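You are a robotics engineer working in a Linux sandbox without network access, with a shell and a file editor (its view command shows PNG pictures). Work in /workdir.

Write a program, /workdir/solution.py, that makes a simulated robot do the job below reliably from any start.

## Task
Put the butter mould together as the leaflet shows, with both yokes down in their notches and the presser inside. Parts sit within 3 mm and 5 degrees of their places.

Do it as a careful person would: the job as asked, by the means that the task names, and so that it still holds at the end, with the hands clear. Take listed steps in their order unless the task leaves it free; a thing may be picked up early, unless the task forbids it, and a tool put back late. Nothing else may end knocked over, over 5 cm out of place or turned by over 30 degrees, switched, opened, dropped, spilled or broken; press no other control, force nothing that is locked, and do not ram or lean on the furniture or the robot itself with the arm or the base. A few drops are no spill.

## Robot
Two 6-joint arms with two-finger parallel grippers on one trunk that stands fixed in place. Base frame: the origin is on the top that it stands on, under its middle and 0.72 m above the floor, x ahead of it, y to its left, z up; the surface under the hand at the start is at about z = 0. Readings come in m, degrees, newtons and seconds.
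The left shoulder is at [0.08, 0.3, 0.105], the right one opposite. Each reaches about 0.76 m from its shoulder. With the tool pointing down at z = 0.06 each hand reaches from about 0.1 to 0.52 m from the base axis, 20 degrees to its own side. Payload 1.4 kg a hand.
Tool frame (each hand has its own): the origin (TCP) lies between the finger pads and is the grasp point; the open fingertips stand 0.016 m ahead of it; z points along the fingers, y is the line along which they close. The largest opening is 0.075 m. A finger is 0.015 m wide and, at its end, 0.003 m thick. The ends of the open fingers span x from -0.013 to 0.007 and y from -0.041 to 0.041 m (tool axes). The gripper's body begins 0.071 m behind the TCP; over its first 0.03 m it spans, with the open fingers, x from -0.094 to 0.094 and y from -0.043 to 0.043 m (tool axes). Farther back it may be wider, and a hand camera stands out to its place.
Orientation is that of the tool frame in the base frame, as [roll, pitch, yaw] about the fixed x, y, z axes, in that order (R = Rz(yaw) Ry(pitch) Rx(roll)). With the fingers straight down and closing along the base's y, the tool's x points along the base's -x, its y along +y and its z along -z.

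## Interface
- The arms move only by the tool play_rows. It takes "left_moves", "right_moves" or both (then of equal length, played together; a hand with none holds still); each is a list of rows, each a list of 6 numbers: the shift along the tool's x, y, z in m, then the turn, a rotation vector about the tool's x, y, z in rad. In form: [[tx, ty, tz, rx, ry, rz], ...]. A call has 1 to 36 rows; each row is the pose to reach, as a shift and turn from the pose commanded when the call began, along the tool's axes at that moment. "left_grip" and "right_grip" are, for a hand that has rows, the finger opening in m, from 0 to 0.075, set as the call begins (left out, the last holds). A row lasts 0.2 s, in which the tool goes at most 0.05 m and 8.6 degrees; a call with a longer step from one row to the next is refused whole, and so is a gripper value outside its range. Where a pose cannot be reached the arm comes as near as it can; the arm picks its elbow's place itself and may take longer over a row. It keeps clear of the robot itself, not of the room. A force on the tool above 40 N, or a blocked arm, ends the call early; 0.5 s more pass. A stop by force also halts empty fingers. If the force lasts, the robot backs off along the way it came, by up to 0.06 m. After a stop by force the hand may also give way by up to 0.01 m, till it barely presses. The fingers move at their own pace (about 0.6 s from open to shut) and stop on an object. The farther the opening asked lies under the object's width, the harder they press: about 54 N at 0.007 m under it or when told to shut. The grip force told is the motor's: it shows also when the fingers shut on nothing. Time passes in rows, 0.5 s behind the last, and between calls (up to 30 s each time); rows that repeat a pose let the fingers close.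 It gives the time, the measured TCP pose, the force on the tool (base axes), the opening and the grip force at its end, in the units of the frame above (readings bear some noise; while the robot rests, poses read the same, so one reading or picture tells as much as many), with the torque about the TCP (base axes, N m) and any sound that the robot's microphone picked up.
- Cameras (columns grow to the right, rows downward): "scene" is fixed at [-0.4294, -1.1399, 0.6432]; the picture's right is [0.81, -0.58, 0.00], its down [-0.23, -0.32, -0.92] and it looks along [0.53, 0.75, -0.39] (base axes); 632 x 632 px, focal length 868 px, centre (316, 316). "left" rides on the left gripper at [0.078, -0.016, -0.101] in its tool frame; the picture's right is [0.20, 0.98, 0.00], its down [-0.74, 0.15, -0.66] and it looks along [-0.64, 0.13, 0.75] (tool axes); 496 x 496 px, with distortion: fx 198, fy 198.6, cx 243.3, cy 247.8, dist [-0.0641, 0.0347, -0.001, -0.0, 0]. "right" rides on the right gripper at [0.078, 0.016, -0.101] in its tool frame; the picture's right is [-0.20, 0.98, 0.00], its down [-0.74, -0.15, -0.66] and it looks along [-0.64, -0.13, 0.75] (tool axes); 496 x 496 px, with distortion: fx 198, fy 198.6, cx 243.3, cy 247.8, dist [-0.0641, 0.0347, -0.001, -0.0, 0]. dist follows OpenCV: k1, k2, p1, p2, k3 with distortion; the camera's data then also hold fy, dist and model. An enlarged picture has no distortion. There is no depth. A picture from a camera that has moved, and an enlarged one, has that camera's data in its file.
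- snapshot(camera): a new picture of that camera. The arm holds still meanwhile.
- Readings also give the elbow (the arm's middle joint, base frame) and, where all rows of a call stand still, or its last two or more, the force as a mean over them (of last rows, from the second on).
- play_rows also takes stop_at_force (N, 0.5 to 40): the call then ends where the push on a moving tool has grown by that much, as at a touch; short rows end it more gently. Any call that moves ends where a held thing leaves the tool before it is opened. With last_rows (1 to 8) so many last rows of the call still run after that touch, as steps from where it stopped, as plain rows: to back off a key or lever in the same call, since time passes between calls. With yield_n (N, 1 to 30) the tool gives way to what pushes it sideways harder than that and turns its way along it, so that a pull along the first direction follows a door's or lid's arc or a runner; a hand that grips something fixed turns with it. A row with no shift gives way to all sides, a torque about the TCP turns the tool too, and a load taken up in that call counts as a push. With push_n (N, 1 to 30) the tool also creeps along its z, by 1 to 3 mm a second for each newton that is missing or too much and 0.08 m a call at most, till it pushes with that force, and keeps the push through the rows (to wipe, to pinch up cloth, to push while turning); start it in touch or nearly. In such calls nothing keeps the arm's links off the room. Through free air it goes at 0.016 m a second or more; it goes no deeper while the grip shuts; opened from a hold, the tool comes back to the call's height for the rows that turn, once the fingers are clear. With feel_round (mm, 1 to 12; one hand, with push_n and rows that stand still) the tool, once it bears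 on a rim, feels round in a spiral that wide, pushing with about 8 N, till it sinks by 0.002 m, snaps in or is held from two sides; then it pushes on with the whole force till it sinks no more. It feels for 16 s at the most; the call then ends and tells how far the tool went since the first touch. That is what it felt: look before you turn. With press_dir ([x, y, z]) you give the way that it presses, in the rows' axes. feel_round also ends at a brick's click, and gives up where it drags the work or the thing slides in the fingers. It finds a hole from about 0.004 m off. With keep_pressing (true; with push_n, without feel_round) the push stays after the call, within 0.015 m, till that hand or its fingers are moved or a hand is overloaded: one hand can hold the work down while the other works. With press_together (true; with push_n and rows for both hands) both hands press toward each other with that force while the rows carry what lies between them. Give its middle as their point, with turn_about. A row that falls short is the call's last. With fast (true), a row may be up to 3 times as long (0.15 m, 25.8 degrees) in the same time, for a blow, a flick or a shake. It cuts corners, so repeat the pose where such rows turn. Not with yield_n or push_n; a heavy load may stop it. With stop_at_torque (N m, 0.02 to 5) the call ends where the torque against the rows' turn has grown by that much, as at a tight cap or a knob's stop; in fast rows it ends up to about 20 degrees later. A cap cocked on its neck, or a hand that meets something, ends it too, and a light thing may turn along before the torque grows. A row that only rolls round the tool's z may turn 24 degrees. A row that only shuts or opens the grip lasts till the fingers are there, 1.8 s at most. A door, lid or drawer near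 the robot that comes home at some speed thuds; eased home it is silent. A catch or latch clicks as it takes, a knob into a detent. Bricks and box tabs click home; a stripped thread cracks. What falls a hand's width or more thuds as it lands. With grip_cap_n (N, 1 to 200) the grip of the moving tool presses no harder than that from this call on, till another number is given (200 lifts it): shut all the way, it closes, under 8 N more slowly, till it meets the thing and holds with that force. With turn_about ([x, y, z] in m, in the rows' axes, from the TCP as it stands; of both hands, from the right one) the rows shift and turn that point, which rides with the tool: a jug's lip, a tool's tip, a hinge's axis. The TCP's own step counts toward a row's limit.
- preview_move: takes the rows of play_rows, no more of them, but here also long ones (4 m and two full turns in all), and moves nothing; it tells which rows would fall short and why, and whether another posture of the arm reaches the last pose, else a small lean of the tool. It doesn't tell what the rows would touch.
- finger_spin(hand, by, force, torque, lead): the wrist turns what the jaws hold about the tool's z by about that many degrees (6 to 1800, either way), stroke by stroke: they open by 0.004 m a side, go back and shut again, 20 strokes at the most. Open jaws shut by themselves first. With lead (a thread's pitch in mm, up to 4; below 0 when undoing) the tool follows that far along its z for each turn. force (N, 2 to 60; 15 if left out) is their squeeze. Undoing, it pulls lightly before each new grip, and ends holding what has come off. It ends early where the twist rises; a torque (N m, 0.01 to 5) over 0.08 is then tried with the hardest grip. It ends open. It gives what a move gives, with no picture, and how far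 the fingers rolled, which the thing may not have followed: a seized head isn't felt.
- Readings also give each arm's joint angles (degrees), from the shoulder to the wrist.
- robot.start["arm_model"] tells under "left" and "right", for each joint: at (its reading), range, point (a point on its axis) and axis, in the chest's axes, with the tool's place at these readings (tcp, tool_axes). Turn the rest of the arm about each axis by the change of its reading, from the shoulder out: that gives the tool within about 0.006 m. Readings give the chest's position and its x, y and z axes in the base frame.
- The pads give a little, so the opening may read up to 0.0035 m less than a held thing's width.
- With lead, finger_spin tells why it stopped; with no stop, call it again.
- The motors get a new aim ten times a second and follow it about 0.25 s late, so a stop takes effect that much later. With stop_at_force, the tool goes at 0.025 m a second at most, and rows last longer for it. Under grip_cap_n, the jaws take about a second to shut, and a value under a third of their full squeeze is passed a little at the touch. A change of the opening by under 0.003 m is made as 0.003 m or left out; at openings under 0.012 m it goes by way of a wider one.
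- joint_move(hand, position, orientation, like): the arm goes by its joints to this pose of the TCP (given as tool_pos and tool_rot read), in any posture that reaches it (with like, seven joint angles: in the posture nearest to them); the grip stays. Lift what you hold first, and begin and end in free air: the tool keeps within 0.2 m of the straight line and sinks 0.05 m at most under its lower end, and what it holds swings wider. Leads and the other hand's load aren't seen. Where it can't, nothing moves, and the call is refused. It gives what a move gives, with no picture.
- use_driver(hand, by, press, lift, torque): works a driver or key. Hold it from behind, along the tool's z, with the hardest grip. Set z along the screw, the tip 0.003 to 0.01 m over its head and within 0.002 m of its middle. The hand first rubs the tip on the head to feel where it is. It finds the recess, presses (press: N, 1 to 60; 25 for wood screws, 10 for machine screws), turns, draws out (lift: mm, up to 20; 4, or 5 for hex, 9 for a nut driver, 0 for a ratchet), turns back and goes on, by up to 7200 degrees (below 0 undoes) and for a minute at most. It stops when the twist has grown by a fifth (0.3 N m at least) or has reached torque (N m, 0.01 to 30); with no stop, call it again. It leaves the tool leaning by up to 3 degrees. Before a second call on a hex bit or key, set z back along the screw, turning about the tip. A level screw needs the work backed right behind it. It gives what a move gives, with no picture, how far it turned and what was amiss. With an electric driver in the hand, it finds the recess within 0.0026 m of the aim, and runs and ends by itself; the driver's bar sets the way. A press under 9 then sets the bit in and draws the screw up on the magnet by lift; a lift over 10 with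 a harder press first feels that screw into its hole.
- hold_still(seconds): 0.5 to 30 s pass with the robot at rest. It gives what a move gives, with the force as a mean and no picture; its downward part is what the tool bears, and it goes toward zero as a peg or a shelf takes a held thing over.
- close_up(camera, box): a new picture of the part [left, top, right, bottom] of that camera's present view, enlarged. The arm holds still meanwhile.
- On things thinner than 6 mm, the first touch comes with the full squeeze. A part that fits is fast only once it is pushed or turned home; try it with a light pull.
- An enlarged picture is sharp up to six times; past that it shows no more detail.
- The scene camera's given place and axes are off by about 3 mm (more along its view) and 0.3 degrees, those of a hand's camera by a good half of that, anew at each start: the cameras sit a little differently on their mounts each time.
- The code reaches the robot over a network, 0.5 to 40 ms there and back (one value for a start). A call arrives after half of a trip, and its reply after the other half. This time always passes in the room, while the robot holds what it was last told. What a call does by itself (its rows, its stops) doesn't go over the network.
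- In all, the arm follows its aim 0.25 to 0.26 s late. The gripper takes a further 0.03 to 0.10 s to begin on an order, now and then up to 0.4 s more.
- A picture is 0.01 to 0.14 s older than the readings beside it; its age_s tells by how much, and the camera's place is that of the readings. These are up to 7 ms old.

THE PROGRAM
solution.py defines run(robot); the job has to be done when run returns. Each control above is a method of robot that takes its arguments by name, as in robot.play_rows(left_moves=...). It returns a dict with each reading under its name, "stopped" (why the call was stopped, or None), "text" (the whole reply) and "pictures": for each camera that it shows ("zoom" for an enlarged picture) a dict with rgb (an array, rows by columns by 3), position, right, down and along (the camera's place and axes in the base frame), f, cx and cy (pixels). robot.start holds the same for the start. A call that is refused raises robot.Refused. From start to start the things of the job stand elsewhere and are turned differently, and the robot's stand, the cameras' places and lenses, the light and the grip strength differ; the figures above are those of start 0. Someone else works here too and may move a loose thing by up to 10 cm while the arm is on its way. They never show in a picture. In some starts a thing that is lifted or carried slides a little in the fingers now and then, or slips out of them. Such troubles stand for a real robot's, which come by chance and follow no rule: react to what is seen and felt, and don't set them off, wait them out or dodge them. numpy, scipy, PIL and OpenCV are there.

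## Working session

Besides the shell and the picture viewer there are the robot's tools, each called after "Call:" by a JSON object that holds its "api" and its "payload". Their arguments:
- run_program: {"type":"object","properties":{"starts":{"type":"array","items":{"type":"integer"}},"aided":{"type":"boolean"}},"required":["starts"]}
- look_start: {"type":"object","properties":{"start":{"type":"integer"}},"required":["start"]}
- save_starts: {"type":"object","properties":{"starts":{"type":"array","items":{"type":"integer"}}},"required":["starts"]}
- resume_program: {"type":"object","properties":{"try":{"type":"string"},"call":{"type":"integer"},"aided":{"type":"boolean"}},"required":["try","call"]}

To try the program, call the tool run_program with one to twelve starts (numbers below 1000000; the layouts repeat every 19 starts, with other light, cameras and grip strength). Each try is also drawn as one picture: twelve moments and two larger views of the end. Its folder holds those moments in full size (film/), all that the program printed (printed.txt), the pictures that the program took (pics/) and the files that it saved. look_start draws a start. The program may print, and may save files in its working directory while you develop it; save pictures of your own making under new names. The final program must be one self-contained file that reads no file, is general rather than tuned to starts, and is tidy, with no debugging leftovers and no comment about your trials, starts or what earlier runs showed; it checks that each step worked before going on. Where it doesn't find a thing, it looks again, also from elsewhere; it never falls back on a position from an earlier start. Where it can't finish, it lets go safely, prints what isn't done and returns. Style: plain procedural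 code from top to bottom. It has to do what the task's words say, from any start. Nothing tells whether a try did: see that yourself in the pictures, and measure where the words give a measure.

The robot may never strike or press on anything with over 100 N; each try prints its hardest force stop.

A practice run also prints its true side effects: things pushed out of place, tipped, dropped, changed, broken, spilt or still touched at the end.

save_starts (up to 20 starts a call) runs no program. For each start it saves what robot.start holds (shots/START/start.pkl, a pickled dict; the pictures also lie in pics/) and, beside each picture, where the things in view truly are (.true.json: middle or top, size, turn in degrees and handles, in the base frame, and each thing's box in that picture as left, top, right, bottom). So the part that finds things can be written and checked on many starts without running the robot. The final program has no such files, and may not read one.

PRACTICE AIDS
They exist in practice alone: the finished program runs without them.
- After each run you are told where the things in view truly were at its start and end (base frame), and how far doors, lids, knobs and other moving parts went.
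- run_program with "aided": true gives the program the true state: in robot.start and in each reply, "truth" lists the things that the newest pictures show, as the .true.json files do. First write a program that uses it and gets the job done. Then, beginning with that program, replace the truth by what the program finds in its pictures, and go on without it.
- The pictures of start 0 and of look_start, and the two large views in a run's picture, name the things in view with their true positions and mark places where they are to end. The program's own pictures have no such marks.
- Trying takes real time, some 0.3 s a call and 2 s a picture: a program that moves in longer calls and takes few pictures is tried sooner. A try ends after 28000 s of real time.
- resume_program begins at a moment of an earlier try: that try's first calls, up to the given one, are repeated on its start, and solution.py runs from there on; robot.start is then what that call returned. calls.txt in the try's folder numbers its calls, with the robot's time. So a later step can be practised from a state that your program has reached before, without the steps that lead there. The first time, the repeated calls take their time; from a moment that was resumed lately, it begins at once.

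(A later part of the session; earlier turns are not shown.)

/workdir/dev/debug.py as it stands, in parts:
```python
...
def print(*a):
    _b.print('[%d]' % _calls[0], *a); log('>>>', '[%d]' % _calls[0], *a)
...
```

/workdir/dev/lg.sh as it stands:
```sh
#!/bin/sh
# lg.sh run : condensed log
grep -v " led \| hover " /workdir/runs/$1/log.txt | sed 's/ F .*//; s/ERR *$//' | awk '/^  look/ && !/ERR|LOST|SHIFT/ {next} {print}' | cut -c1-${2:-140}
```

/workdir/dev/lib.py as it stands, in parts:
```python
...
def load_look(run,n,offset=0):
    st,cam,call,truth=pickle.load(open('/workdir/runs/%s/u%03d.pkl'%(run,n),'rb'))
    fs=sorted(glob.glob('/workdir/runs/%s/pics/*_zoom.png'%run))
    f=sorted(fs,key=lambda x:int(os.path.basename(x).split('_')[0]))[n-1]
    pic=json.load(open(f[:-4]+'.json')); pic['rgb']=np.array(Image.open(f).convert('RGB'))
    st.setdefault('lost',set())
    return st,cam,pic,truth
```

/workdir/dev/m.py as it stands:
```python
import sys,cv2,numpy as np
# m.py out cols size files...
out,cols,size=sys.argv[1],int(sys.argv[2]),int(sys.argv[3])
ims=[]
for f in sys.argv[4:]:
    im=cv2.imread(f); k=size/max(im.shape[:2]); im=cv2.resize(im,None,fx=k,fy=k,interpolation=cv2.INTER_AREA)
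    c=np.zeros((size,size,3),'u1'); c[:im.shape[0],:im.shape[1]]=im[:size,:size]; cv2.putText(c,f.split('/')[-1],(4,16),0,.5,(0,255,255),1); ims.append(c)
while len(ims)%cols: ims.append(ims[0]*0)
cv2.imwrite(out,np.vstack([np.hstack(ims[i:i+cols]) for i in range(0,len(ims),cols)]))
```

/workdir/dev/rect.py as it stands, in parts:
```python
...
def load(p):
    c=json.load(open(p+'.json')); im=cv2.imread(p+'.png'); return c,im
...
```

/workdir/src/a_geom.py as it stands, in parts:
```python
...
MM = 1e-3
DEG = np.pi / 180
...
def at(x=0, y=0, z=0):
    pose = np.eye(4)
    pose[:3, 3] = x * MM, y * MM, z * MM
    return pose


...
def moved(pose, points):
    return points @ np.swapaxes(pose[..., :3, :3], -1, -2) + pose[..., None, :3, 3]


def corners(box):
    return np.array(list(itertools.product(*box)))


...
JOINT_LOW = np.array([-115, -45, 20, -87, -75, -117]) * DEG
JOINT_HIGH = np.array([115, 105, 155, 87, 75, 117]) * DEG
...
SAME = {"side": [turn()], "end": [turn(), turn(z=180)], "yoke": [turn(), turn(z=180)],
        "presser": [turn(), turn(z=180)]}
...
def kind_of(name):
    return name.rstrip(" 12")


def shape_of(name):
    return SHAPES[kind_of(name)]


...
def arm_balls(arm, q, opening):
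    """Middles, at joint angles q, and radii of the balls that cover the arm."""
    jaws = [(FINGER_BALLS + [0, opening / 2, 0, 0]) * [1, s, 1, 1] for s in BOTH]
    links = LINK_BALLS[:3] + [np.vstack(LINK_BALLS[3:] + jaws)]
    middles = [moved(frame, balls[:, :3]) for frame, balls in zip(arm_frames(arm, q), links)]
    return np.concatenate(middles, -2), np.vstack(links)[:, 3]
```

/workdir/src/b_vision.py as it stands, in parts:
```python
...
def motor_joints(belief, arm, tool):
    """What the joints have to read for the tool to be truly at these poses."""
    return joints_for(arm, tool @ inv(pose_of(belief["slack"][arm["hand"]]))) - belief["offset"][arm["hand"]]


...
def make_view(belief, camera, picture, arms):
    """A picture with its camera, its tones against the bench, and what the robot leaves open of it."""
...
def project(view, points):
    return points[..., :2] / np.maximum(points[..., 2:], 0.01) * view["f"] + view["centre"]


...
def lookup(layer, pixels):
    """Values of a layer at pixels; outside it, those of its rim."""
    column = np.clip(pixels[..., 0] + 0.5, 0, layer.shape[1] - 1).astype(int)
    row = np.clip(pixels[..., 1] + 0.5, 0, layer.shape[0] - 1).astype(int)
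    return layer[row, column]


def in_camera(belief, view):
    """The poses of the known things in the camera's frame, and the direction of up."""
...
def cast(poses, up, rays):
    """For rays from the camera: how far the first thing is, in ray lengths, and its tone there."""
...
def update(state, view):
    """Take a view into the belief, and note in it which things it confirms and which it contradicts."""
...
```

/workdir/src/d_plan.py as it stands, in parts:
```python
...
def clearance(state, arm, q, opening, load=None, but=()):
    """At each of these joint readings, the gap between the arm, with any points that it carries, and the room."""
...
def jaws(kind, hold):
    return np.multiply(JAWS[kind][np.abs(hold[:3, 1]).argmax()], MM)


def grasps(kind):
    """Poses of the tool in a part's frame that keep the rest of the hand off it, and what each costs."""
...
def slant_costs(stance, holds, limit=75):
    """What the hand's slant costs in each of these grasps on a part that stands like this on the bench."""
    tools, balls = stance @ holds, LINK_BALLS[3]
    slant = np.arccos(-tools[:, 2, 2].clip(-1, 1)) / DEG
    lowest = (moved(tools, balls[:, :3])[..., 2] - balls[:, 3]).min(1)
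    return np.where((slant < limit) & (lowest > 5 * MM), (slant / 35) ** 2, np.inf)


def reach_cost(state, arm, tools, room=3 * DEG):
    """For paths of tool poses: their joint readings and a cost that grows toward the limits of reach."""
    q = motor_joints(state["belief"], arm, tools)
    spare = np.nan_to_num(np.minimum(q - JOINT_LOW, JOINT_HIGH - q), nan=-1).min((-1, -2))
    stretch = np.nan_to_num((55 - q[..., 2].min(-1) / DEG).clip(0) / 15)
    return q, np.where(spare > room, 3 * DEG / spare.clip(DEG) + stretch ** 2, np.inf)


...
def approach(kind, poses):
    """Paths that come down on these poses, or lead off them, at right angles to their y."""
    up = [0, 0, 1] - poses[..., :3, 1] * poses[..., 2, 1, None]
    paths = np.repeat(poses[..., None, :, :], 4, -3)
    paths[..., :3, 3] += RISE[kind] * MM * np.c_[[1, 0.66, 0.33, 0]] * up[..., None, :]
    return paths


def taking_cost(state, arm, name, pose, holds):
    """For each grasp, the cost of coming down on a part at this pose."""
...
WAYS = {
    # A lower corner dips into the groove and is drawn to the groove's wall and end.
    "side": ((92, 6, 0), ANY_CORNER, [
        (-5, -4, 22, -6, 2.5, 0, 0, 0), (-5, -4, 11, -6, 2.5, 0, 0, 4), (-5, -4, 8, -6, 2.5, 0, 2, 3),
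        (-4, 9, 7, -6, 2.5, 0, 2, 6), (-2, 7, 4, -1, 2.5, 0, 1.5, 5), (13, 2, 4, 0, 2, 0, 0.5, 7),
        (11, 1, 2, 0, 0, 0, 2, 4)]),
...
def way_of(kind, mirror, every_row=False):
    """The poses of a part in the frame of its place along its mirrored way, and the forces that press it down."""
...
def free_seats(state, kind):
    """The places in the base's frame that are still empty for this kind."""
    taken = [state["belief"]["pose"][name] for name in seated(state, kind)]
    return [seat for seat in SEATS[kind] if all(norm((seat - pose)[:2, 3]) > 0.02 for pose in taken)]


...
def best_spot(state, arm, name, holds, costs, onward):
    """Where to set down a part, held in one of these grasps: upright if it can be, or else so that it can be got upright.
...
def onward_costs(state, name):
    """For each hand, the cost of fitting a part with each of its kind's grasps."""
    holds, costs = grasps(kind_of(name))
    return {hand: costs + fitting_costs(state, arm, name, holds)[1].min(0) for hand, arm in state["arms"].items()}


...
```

View /workdir/dev/a.png

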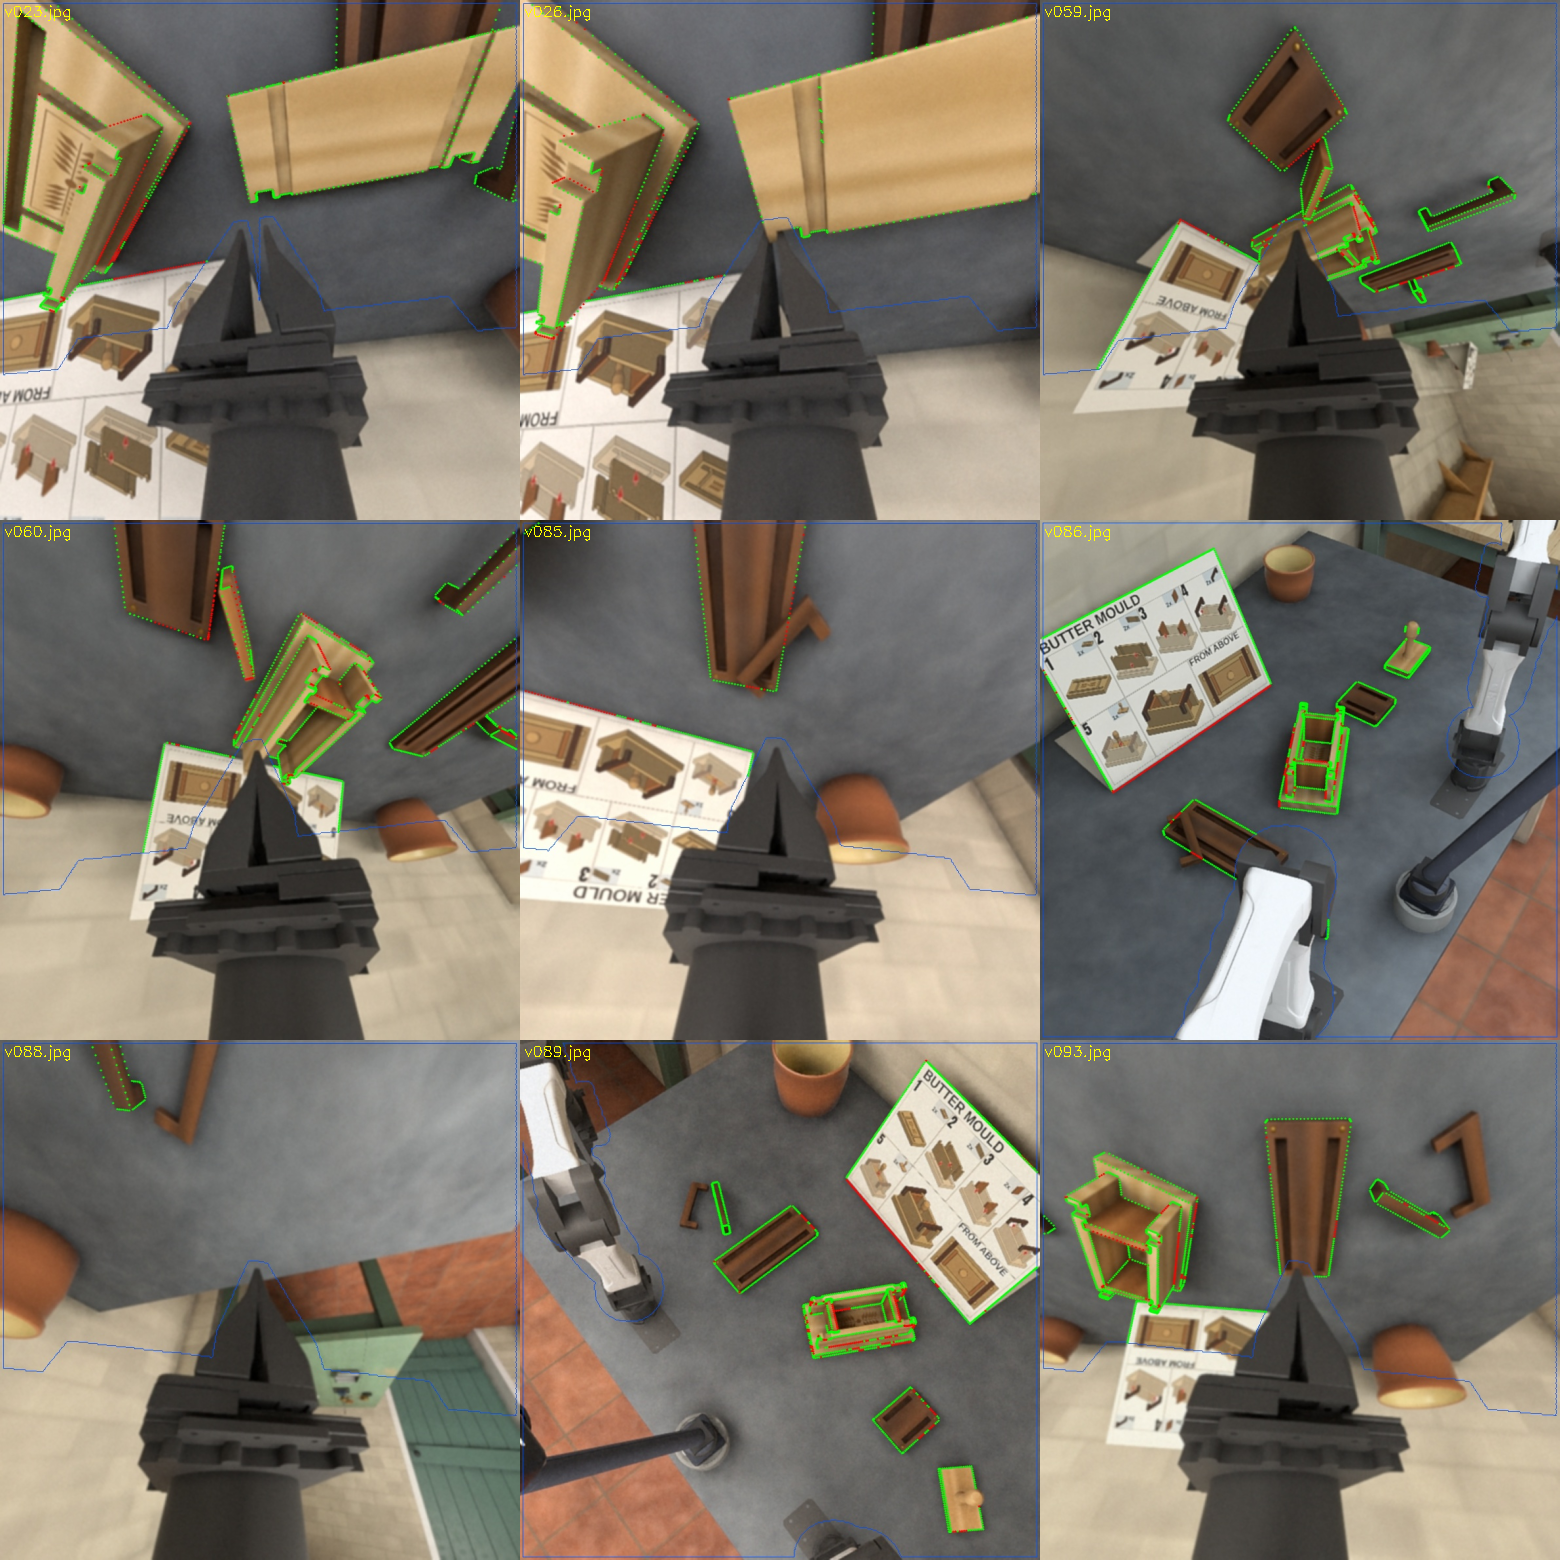

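```bash
cd /workdir; dev/lg.sh 027_start45 130 | grep -v "leans\|  end \|base moved" | sed -n '/DROP side/,/fit side/p' | head -50;  dev/lg.sh 027_start45 130 | grep -v "leans\|  end \|base moved" | sed -n '/DROP yoke/,/fit yoke/p' | cut -c1-110 | head -50; dev/lg.sh 027_start45 130 | grep -B8 -A3 "no grasp found for end" | cut -c1-110
```

```text
DROP side 1 at [241.6  -5.1 154.5] call 79
>>> [80]   !! play_rows None ['heard: thud']
>>> [81] Setback: side 1 has left the fingers
   FOUND side 1 [253.2 -56.9  23.3] up [-1.6  9.8 -0.8] 5.1s
TAKE side 1 right call 86 [-88.8  12.   76.5] [ 0. -1.  0.]
   FOUND side 1 [251.8 -56.8  25. ] up [-0.1 10.  -0. ] 4.2s
>>> [94] Setback: side 1 is not between the fingers
TAKE side 1 left call 96 [-88.8  12.   74.5] [ 0. -1.  0.]
   FOUND side 1 [253.7 -57.   22.8] up [-1.6  9.9 -0.6] 5.5s
>>> [101] Setback: side 1 is not seen where it should be
TAKE side 1 right call 103 [-88.8  12.   76.5] [ 0. -1.  0.]
   sought side 1 near [265.8 -67.8  14.6] 4.0s
  look 38 c113 right base:107/0.88 side1:194/0.17 LOST ['side 1'] 
>>> [113] Setback: side 1 is not between the fingers
TAKE side 1 right call 117 [-88.8  12.   76.5] [ 0. -1.  0.]
   FOUND side 1 [253.  -56.6  25.2] up [-0.1 10.  -0.1] 4.5s
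>>> [125] Setback: side 1 is not between the fingers
TAKE side 1 left call 127 [-88.8  13.5  77.8] [ 0.  -1.  -0.2]
   FOUND side 1 [254.5 -56.9  24. ] up [-1.7  9.8 -0.7] 5.0s
  settle [ 0.5 -1.5  0.2] [-0.   0.1  0. ]
   sought side 1 near [255.7 -53.8  14.6] 4.7s
  look 46 c141 left base:65/0.92 side1:160/0.41 LOST ['side 1'] 
>>> [141] Setback: side 1 is not between the fingers
TAKE side 1 right call 147 [-88.8  13.1  79.8] [ 0.  -1.  -0.2]
   FOUND side 1 [253.1 -56.9  25.1] up [-0.5 10.  -0.2] 3.7s
>>> [155] Setback: side 1 is not between the fingers
TAKE side 1 left call 157 [-88.8  12.   76.5] [ 0. -1.  0.]
   FOUND side 1 [254.4 -57.1  23.6] up [-1.6  9.8 -0.7] 4.6s
   SHIFTED side 1 held [ 0.9 -3.9  1.4 -1.1 -0.4 -0.4]
STAND side 1 call 175
  look 56 c177 left side1:156/0.87   ERR side1[ 7 -1 -3]
TAKE side 1 left call 186 [88.8 12.9 86.1] [ 0.  -0.8 -0.6]
   SHIFTED side 1 held [ 0.2 -4.2  0.5 -1.4  0.3  1.6]
  look 62 c200 left side1:185/0.99   ERR side1[ 7  1 -4]
STAND side 1 call 202
   SHIFTED side 1 held [ 0.1 -1.3 -4.9 -1.  -0.3 -0.1]
  look 63 c205 left base:198/0.98 side1:212/0.99   ERR side1[ 0  0 -3]
TAKE side 1 right call 216 [ 0.  0. 52.] [-0.  0. -1.]
  look 68 c234 right side1:184/0.85   ERR side1[4 0 0]
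 fit side 1 call 236 right (-1, -1) hold [ 1.3 -0.8 54.5]
DROP yoke 2 at [ 377.6 -137.8  118.6] call 359
>>> [360]   !! play_rows None ['heard: thud']
>>> [361] Setback: yoke 2 has left the fingers
   FOUND yoke 2 [ 330. -113.    7.] up [ -0. -10.   0.] 2.0s
  look 109 c363 right base:87/0.90 siderack:60/0.54 end2:44/0.45   ERR end1-tilt180/1
  look 110 c365 right base:66/0.83   ERR end1-tilt180/0
TAKE yoke 1 left call 365 [ 0.   0.  42.8] [ 0.6  0.  -0.8]
  look 111 c368 left    ERR end1-tilt180/1
  look 112 c371 left    ERR end1-tilt180/1
  look 113 c375 left yoke1:76/0.97   ERR end1-tilt180/1 yoke1[6 0 0]
 fit yoke 1 call 377 left (1, 1) hold [-0.3  0.5 41.5]
      end [ 0.4 -0.8 -0.6] [ 0.1  0.1 -0.1]
  base moved [1.4 0.3] 0.7 q [  9.  -6. 125.  62.  -0.  24.]
TAKE end 2 right call 254 [ 0.  0. 54.] [ 0.3  0.  -1. ]
  settle [ 0.1  1.2 -0.8] [0.2 0.3 0.1]
 fit end 2 call 269 right (-1, 1) hold [-0.7  0.3 54.9]
      leans -0.3 0.6
      end [ 0.1 -0.4 -0.5] [ 0.2 -0.  -0.3]
  base moved [0.  0.4] 0.2 q [ 14.  -3. 120.  55. -14. -59.]
>>> [288] Setback: no grasp found for end 1
TAKE end 1 right call 290 [-7.  0. 54.] [ 0.  0. -1.]
 fit end 1 call 302 right (1, 1) hold [-6.7  0.7 54.8]
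DROP end 1 at [ 286.  -373.9  116.6] call 303
```

```bash
cd /workdir; grep -n "look" runs/027_start45/log.txt | sed -n 30,40p | cut -c1-130; python3 dev/m.py dev/a.png 3 520 runs/027_start45/v03[1-3].jpg runs/027_start45/v03[5-7].jpg;  dev/lg.sh 027_start45 130 | grep -v "leans\|  end \|base moved\|look" | sed -n '/no grasp found for yoke/,/DROP pres/p' | cut -c1-110
```

```text
44:  look 30 c86 right base:153/0.86  
46:  look 31 c88 right base:181/0.98  
47:  look 32 c91 right base:146/0.99  
49:  look 33 c94 right base:104/0.88 side1:196/0.16  
53:  look 34 c100 left base:144/1.00 side1:240/0.48  
54:  look 35 c101 scene base:136/0.97  
57:  look 36 c107 right base:182/0.99  
58:  look 37 c109 right base:144/0.99  
60:  look 38 c113 right base:107/0.88 side1:194/0.17 LOST ['side 1'] 
62:  look 39 c117 right base:110/0.84  
64:  look 40 c119 right base:181/0.96  
>>> [391] Setback: no grasp found for yoke 2
>>> [394] Setback: no grasp found for yoke 2
>>> [396] Setback: no grasp found for yoke 2
>>> [398] Setback: no grasp found for yoke 2
TAKE yoke 2 right call 400 [ 47.  -13.5  19. ] [ 0.  1. -0.]
STAND yoke 2 call 413
TAKE yoke 2 left call 424 [ 56.6 -11.9  19. ] [-0.6  0.8 -0. ]
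STAND yoke 2 call 440
   sought yoke 2 near [306.8 -11.4  25.9] 2.6s
TAKE yoke 2 left call 453 [ 0.   0.  43.7] [-0.5  0.  -0.8]
STAND yoke 2 call 466
TAKE yoke 2 right call 478 [ 0.   0.  44.5] [ 0.3  0.  -1. ]
 fit yoke 2 call 491 right (1, 1) hold [ 0.2  0.7 45. ]
TAKE presser right call 507 [ 0.  0. 79.] [-0.  -0.3 -1. ]
 fit presser call 519 right (-1, -1) hold [ 1.1  2.  77.9]
DROP presser at [ 351.7 -445.6  131.8] call 520
```

View /workdir/dev/a.png

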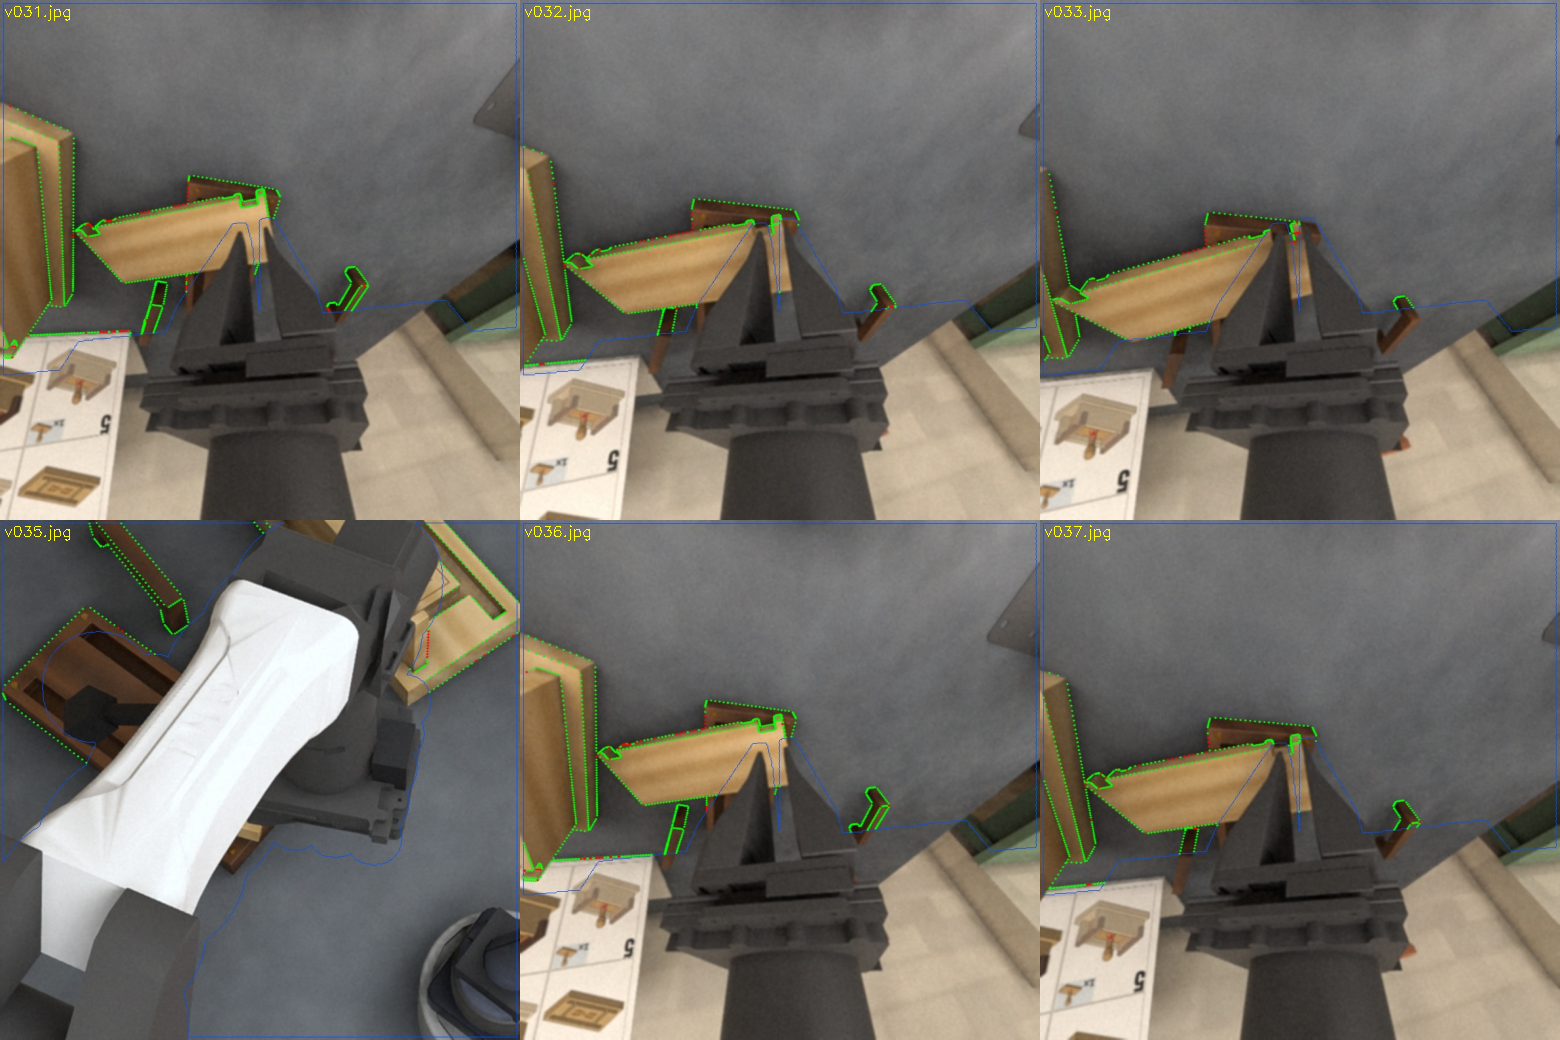

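```bash
cd /workdir; cat > dev/t_g.py <<'E'
import sys; sys.path.insert(0,'/workdir/dev')
from lib import *
np.set_printoptions(precision=1)
def why(f,name):
    s=pickle.load(open('/workdir/runs/'+f+'.pkl','rb')); kind=kind_of(name)
    holds,own=grasps(kind); P=s['belief']['pose'][name]; print(f,name,len(holds),(P@shape_of(name)['middle'])[:3,3]*1e3,P[2,:3])
    on=onward_costs(s,name)
    for h,arm in s['arms'].items():
        tools=P@holds; u=tools[:,2,2]<-.3
        q,rc=reach_cost(s,arm,approach(kind,tools[u]))
        gaps=[clearance(s,arm,q[i],jaws(kind,holds[u][i])[1],but=[name]).min()*1e3 for i in np.flatnonzero(np.isfinite(rc))]
        t=taking_cost(s,arm,name,P,holds)
        print(' ',h,'usable',u.sum(),'reach',np.isfinite(rc).sum(),'gaps',np.sort(gaps)[::-1][:12],'take',np.isfinite(t).sum(),'onward',np.isfinite(on[h]).sum(),'spot',best_spot(s,arm,name,holds,t+own,on)[:2])
if __name__=='__main__':
    for a,b in zip(sys.argv[1::2],sys.argv[2::2]): why(a,b)
E
ls runs/027_start45/st* runs/027_start46/st1* runs/027_start48/st0[6-9]* | xargs -n1 basename | tr '\n' ' '; python3 dev/t_g.py 027_start45/st288 "end 1" 027_start45/st391 "yoke 2" 027_start46/st186 "end 1"
```

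```text
st002.pkl st047.pkl st065.pkl st076.pkl st081.pkl st086.pkl st094.pkl st101.pkl st113.pkl st117.pkl st125.pkl st141.pkl st147.pkl st155.pkl st173.pkl st184.pkl st200.pkl st216.pkl st234.pkl st254.pkl st267.pkl st288.pkl st290.pkl st300.pkl st305.pkl st311.pkl st322.pkl st344.pkl st356.pkl st361.pkl st365.pkl st375.pkl st391.pkl st394.pkl st396.pkl st398.pkl st400.pkl st411.pkl st422.pkl st438.pkl st450.pkl st453.pkl st464.pkl st476.pkl st489.pkl st507.pkl st517.pkl st522.pkl st526.pkl st535.pkl st556.pkl st106.pkl st115.pkl st132.pkl st140.pkl st162.pkl st170.pkl st175.pkl st186.pkl st191.pkl st064.pkl st069.pkl st083.pkl st085.pkl 027_start45/st288 end 1 106 [ 274.1 -435.5   45.6] [0. 0. 1.]
  left usable 90 reach 0 gaps [] take 0 onward 0 spot (inf, None)
  right usable 90 reach 33 gaps [27.4 27.4 27.4 26.6 26.6 26.6 26.6 26.5 26.5 26.2 26.2 26.2] take 21 onward 0 spot (inf, None)
027_start45/st391 yoke 2 142 [ 330.7 -113.6    7. ] [ 0. -1. -0.]
  left usable 40 reach 0 gaps [] take 0 onward 0 spot (inf, None)
  right usable 40 reach 12 gaps [  1.   -0.7  -1.9  -1.9  -9.2 -11.  -28.4 -28.4 -33.9 -33.9 -36.  -36. ] take 0 onward 22 spot (inf, None)
027_start46/st186 end 1 106 [ 377.3 -295.3   25.3] [-0.5 -0.9  0.2]
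  left usable 38 reach 0 gaps [] take 0 onward 0 spot (inf, None)
  right usable 38 reach 19 gaps [ -6.9 -10.2 -10.4 -10.5 -10.9 -10.9 -11.3 -11.4 -11.7 -12.8 -12.9 -13.5] take 0 onward 14 spot (inf, None)
```

```bash
cd /workdir; cat > dev/t_x.py <<'E'
import sys; sys.path.insert(0,'/workdir/dev')
from lib import *
np.set_printoptions(precision=1)
s=pickle.load(open('/workdir/runs/027_start45/st288.pkl','rb')); name='end 1'; kind='end'
holds,own=grasps(kind); base=s['belief']['pose']['base']; R=[]
for h,arm in s['arms'].items():
  for seat,same,mirror in itertools.product(free_seats(s,kind),SAME[kind],WAYS[kind][1]):
    u=np.isfinite(slant_costs(at(z=50),holds,50))
    poses=np.concatenate([base@seat@way_of(kind,mirror)[0],approach(kind,base@seat)])@same
    q=motor_joints(s['belief'],arm,poses@holds[u,None]); sp=np.nan_to_num(np.minimum(q-JOINT_LOW,JOINT_HIGH-q),nan=-1).min(1)/DEG
    for i in np.flatnonzero(sp.min(1)>-5):
        pts,r=arm_balls(arm,q[i],.014); off=(norm(pts[:,13:,:2]-arm['foot'][:2,3],axis=-1)-.07-r[13:]).min()
        R.append((min(sp[i].min(),clearance(s,arm,q[i],.014,but=[name]).min()*2e3),h,mirror,holds[u][i][:3,2].round(1),sp[i].min().round(1),sp[i].argmin(),(clearance(s,arm,q[i],.014,but=[name]).min()*1e3).round(1),(off*1e3).round(1)))
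for r in sorted(R,key=lambda r:-r[0])[:14]: print(*r[1:])
E
python3 dev/t_x.py
```

```text
right (1, 1) [ 0.  0. -1.] 2.6 3 3.3 13.0
right (1, 1) [-0.  0. -1.] 2.6 3 3.3 13.0
right (1, 1) [ 0.1  0.  -1. ] 2.5 3 2.2 10.2
right (1, 1) [-0.1  0.  -1. ] 2.5 3 2.2 10.2
right (1, 1) [ 0.1  0.  -1. ] 2.2 3 6.3 7.7
right (1, 1) [-0.1  0.  -1. ] 2.2 3 6.3 7.7
right (1, 1) [ 0.3  0.  -1. ] 1.3 3 4.6 6.2
right (1, 1) [-0.3  0.  -1. ] 1.3 3 4.6 6.2
right (1, 1) [-0.3  0.  -1. ] 0.8 3 2.9 4.4
right (1, 1) [ 0.3  0.  -1. ] 0.8 3 2.9 4.4
left (1, 1) [-0.5  0.  -0.8] 19.6 2 0.3 290.2
left (1, 1) [ 0.5  0.  -0.8] 19.6 2 0.3 290.2
right (1, 1) [ 0.4  0.  -0.9] -0.0 3 3.1 5.5
right (1, 1) [-0.4  0.  -0.9] -0.0 3 3.1 5.5
```

```bash
cd /workdir; cat > dev/t_x.py <<'E'
import sys; sys.path.insert(0,'/workdir/dev')
from lib import *
R={}; ims=[]
for run in sorted(glob.glob('/workdir/runs/026_*')):
    run=os.path.basename(run); N=len(glob.glob('/workdir/runs/%s/u*.pkl'%run))
    for n in list(range(3,12,2))+list(range(50,N,4)):
        st,cam,pic,truth=load_look(run,n); b=st['belief']
        if cam not in st['trusted']: continue
        view=make_view(b,cam,pic,st['arms']); P,up=in_camera(b,view)
        for name,pts in (('side rack',corners([np.linspace(-90,90,20),[-12,-5,5,12],[18]])),('end rack',corners([np.linspace(-35,35,12),[-12,-5,5,12],[18]])),('yoke 1',corners([np.linspace(-45,45,20),[-2,2],[38]])),('yoke 2',corners([np.linspace(-45,45,20),[-2,2],[38]]))):
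            if name not in P or name in st['lost']: continue
            r=moved(P[name],pts*MM); ok=(r[:,2]>.05)&lookup(view['open'],project(view,r))&(cast(P,up,r)[0]>.995)
            if ok.sum()>20 and r[:,2].mean()<(.3 if cam!='scene' else 2): R.setdefault((kind_of(name),n>40),{}).setdefault(run[4:],[]).append(np.median(lookup(view['tones'],project(view,r[ok])),0))
for k,v in R.items(): print(k,' '.join('%s'%np.median(x,0) for r,x in v.items()))
def rect(run,n,name,L,W):
    st,cam,pic,truth=load_look(run,n); view=make_view(st['belief'],cam,pic,st['arms']); update(st,view); P=in_camera(st['belief'],view)[0][name]
    x,y=np.meshgrid(np.arange(-L,L,.25),np.arange(-W,W,.25)); X=np.dstack([x,y,x*0+18])*MM
    im=cv2.remap(pic['rgb'][:,:,::-1].copy(),np.float32(project(view,moved(P,X.reshape(-1,3))).reshape(*x.shape,2)),None,cv2.INTER_CUBIC); im=cv2.convertScaleAbs(im,alpha=1.7)
    for v in range(-L,L,10): im[::5,(v+L)*4]=255
    for v in range(-W,W,10): im[(v+W)*4,::5]=255
    return im
cv2.imwrite('/workdir/dev/a.png',np.hstack([rect('027_start50',93,'side rack',120,50),rect('027_start49',59,'end rack',60,50)]))
E
python3 dev/t_x.py
```

```text
('yoke', False) [-0.37  0.5 ] [-0.3   0.69] [-0.31  0.71] [-0.17  0.  ] [-0.32  0.72] [-0.24  0.58] [-0.29  0.7 ] [-0.28  0.61] [-0.24  0.65] [-0.45  0.64]
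('side rack', False) [-0.79  0.59] [-0.65  0.66] [-0.28  0.64] [-0.75  0.6 ] [-0.21  0.61] [-0.64  0.67] [-0.88  0.61] [-0.76  0.58] [-0.76  0.58] [-0.68  0.65] [-0.84  0.71]
('yoke', True) [-0.39  0.65] [-0.37  0.65] [-0.23  0.64] [-0.34  0.67] [-0.3   0.61] [-0.41  0.62] [-0.14  0.51] [-0.38  0.51] [-0.47  0.65] [-0.38  0.67] [-0.39  0.57] [-0.33  0.58]
('end rack', True) [-0.24  0.7 ] [-0.28  0.68] [-0.27  0.7 ] [-0.31  0.71] [-0.33  0.55] [-0.27  0.64] [-0.27  0.68] [-0.39  0.72] [-0.41  0.67]
('side rack', True) [-0.33  0.68] [-0.33  0.62] [-0.3   0.63] [-0.28  0.66] [-0.23  0.66] [-0.3   0.64] [-0.21  0.55] [-0.35  0.66] [-0.12  0.51] [-0.43  0.65] [-0.26  0.64]
('end rack', False) [-0.78  0.62] [-0.57  0.69] [-0.85  0.72] [-0.83  0.64] [-0.76  0.61] [-0.88  0.62] [-0.48  0.81] [-0.7   0.63]
```

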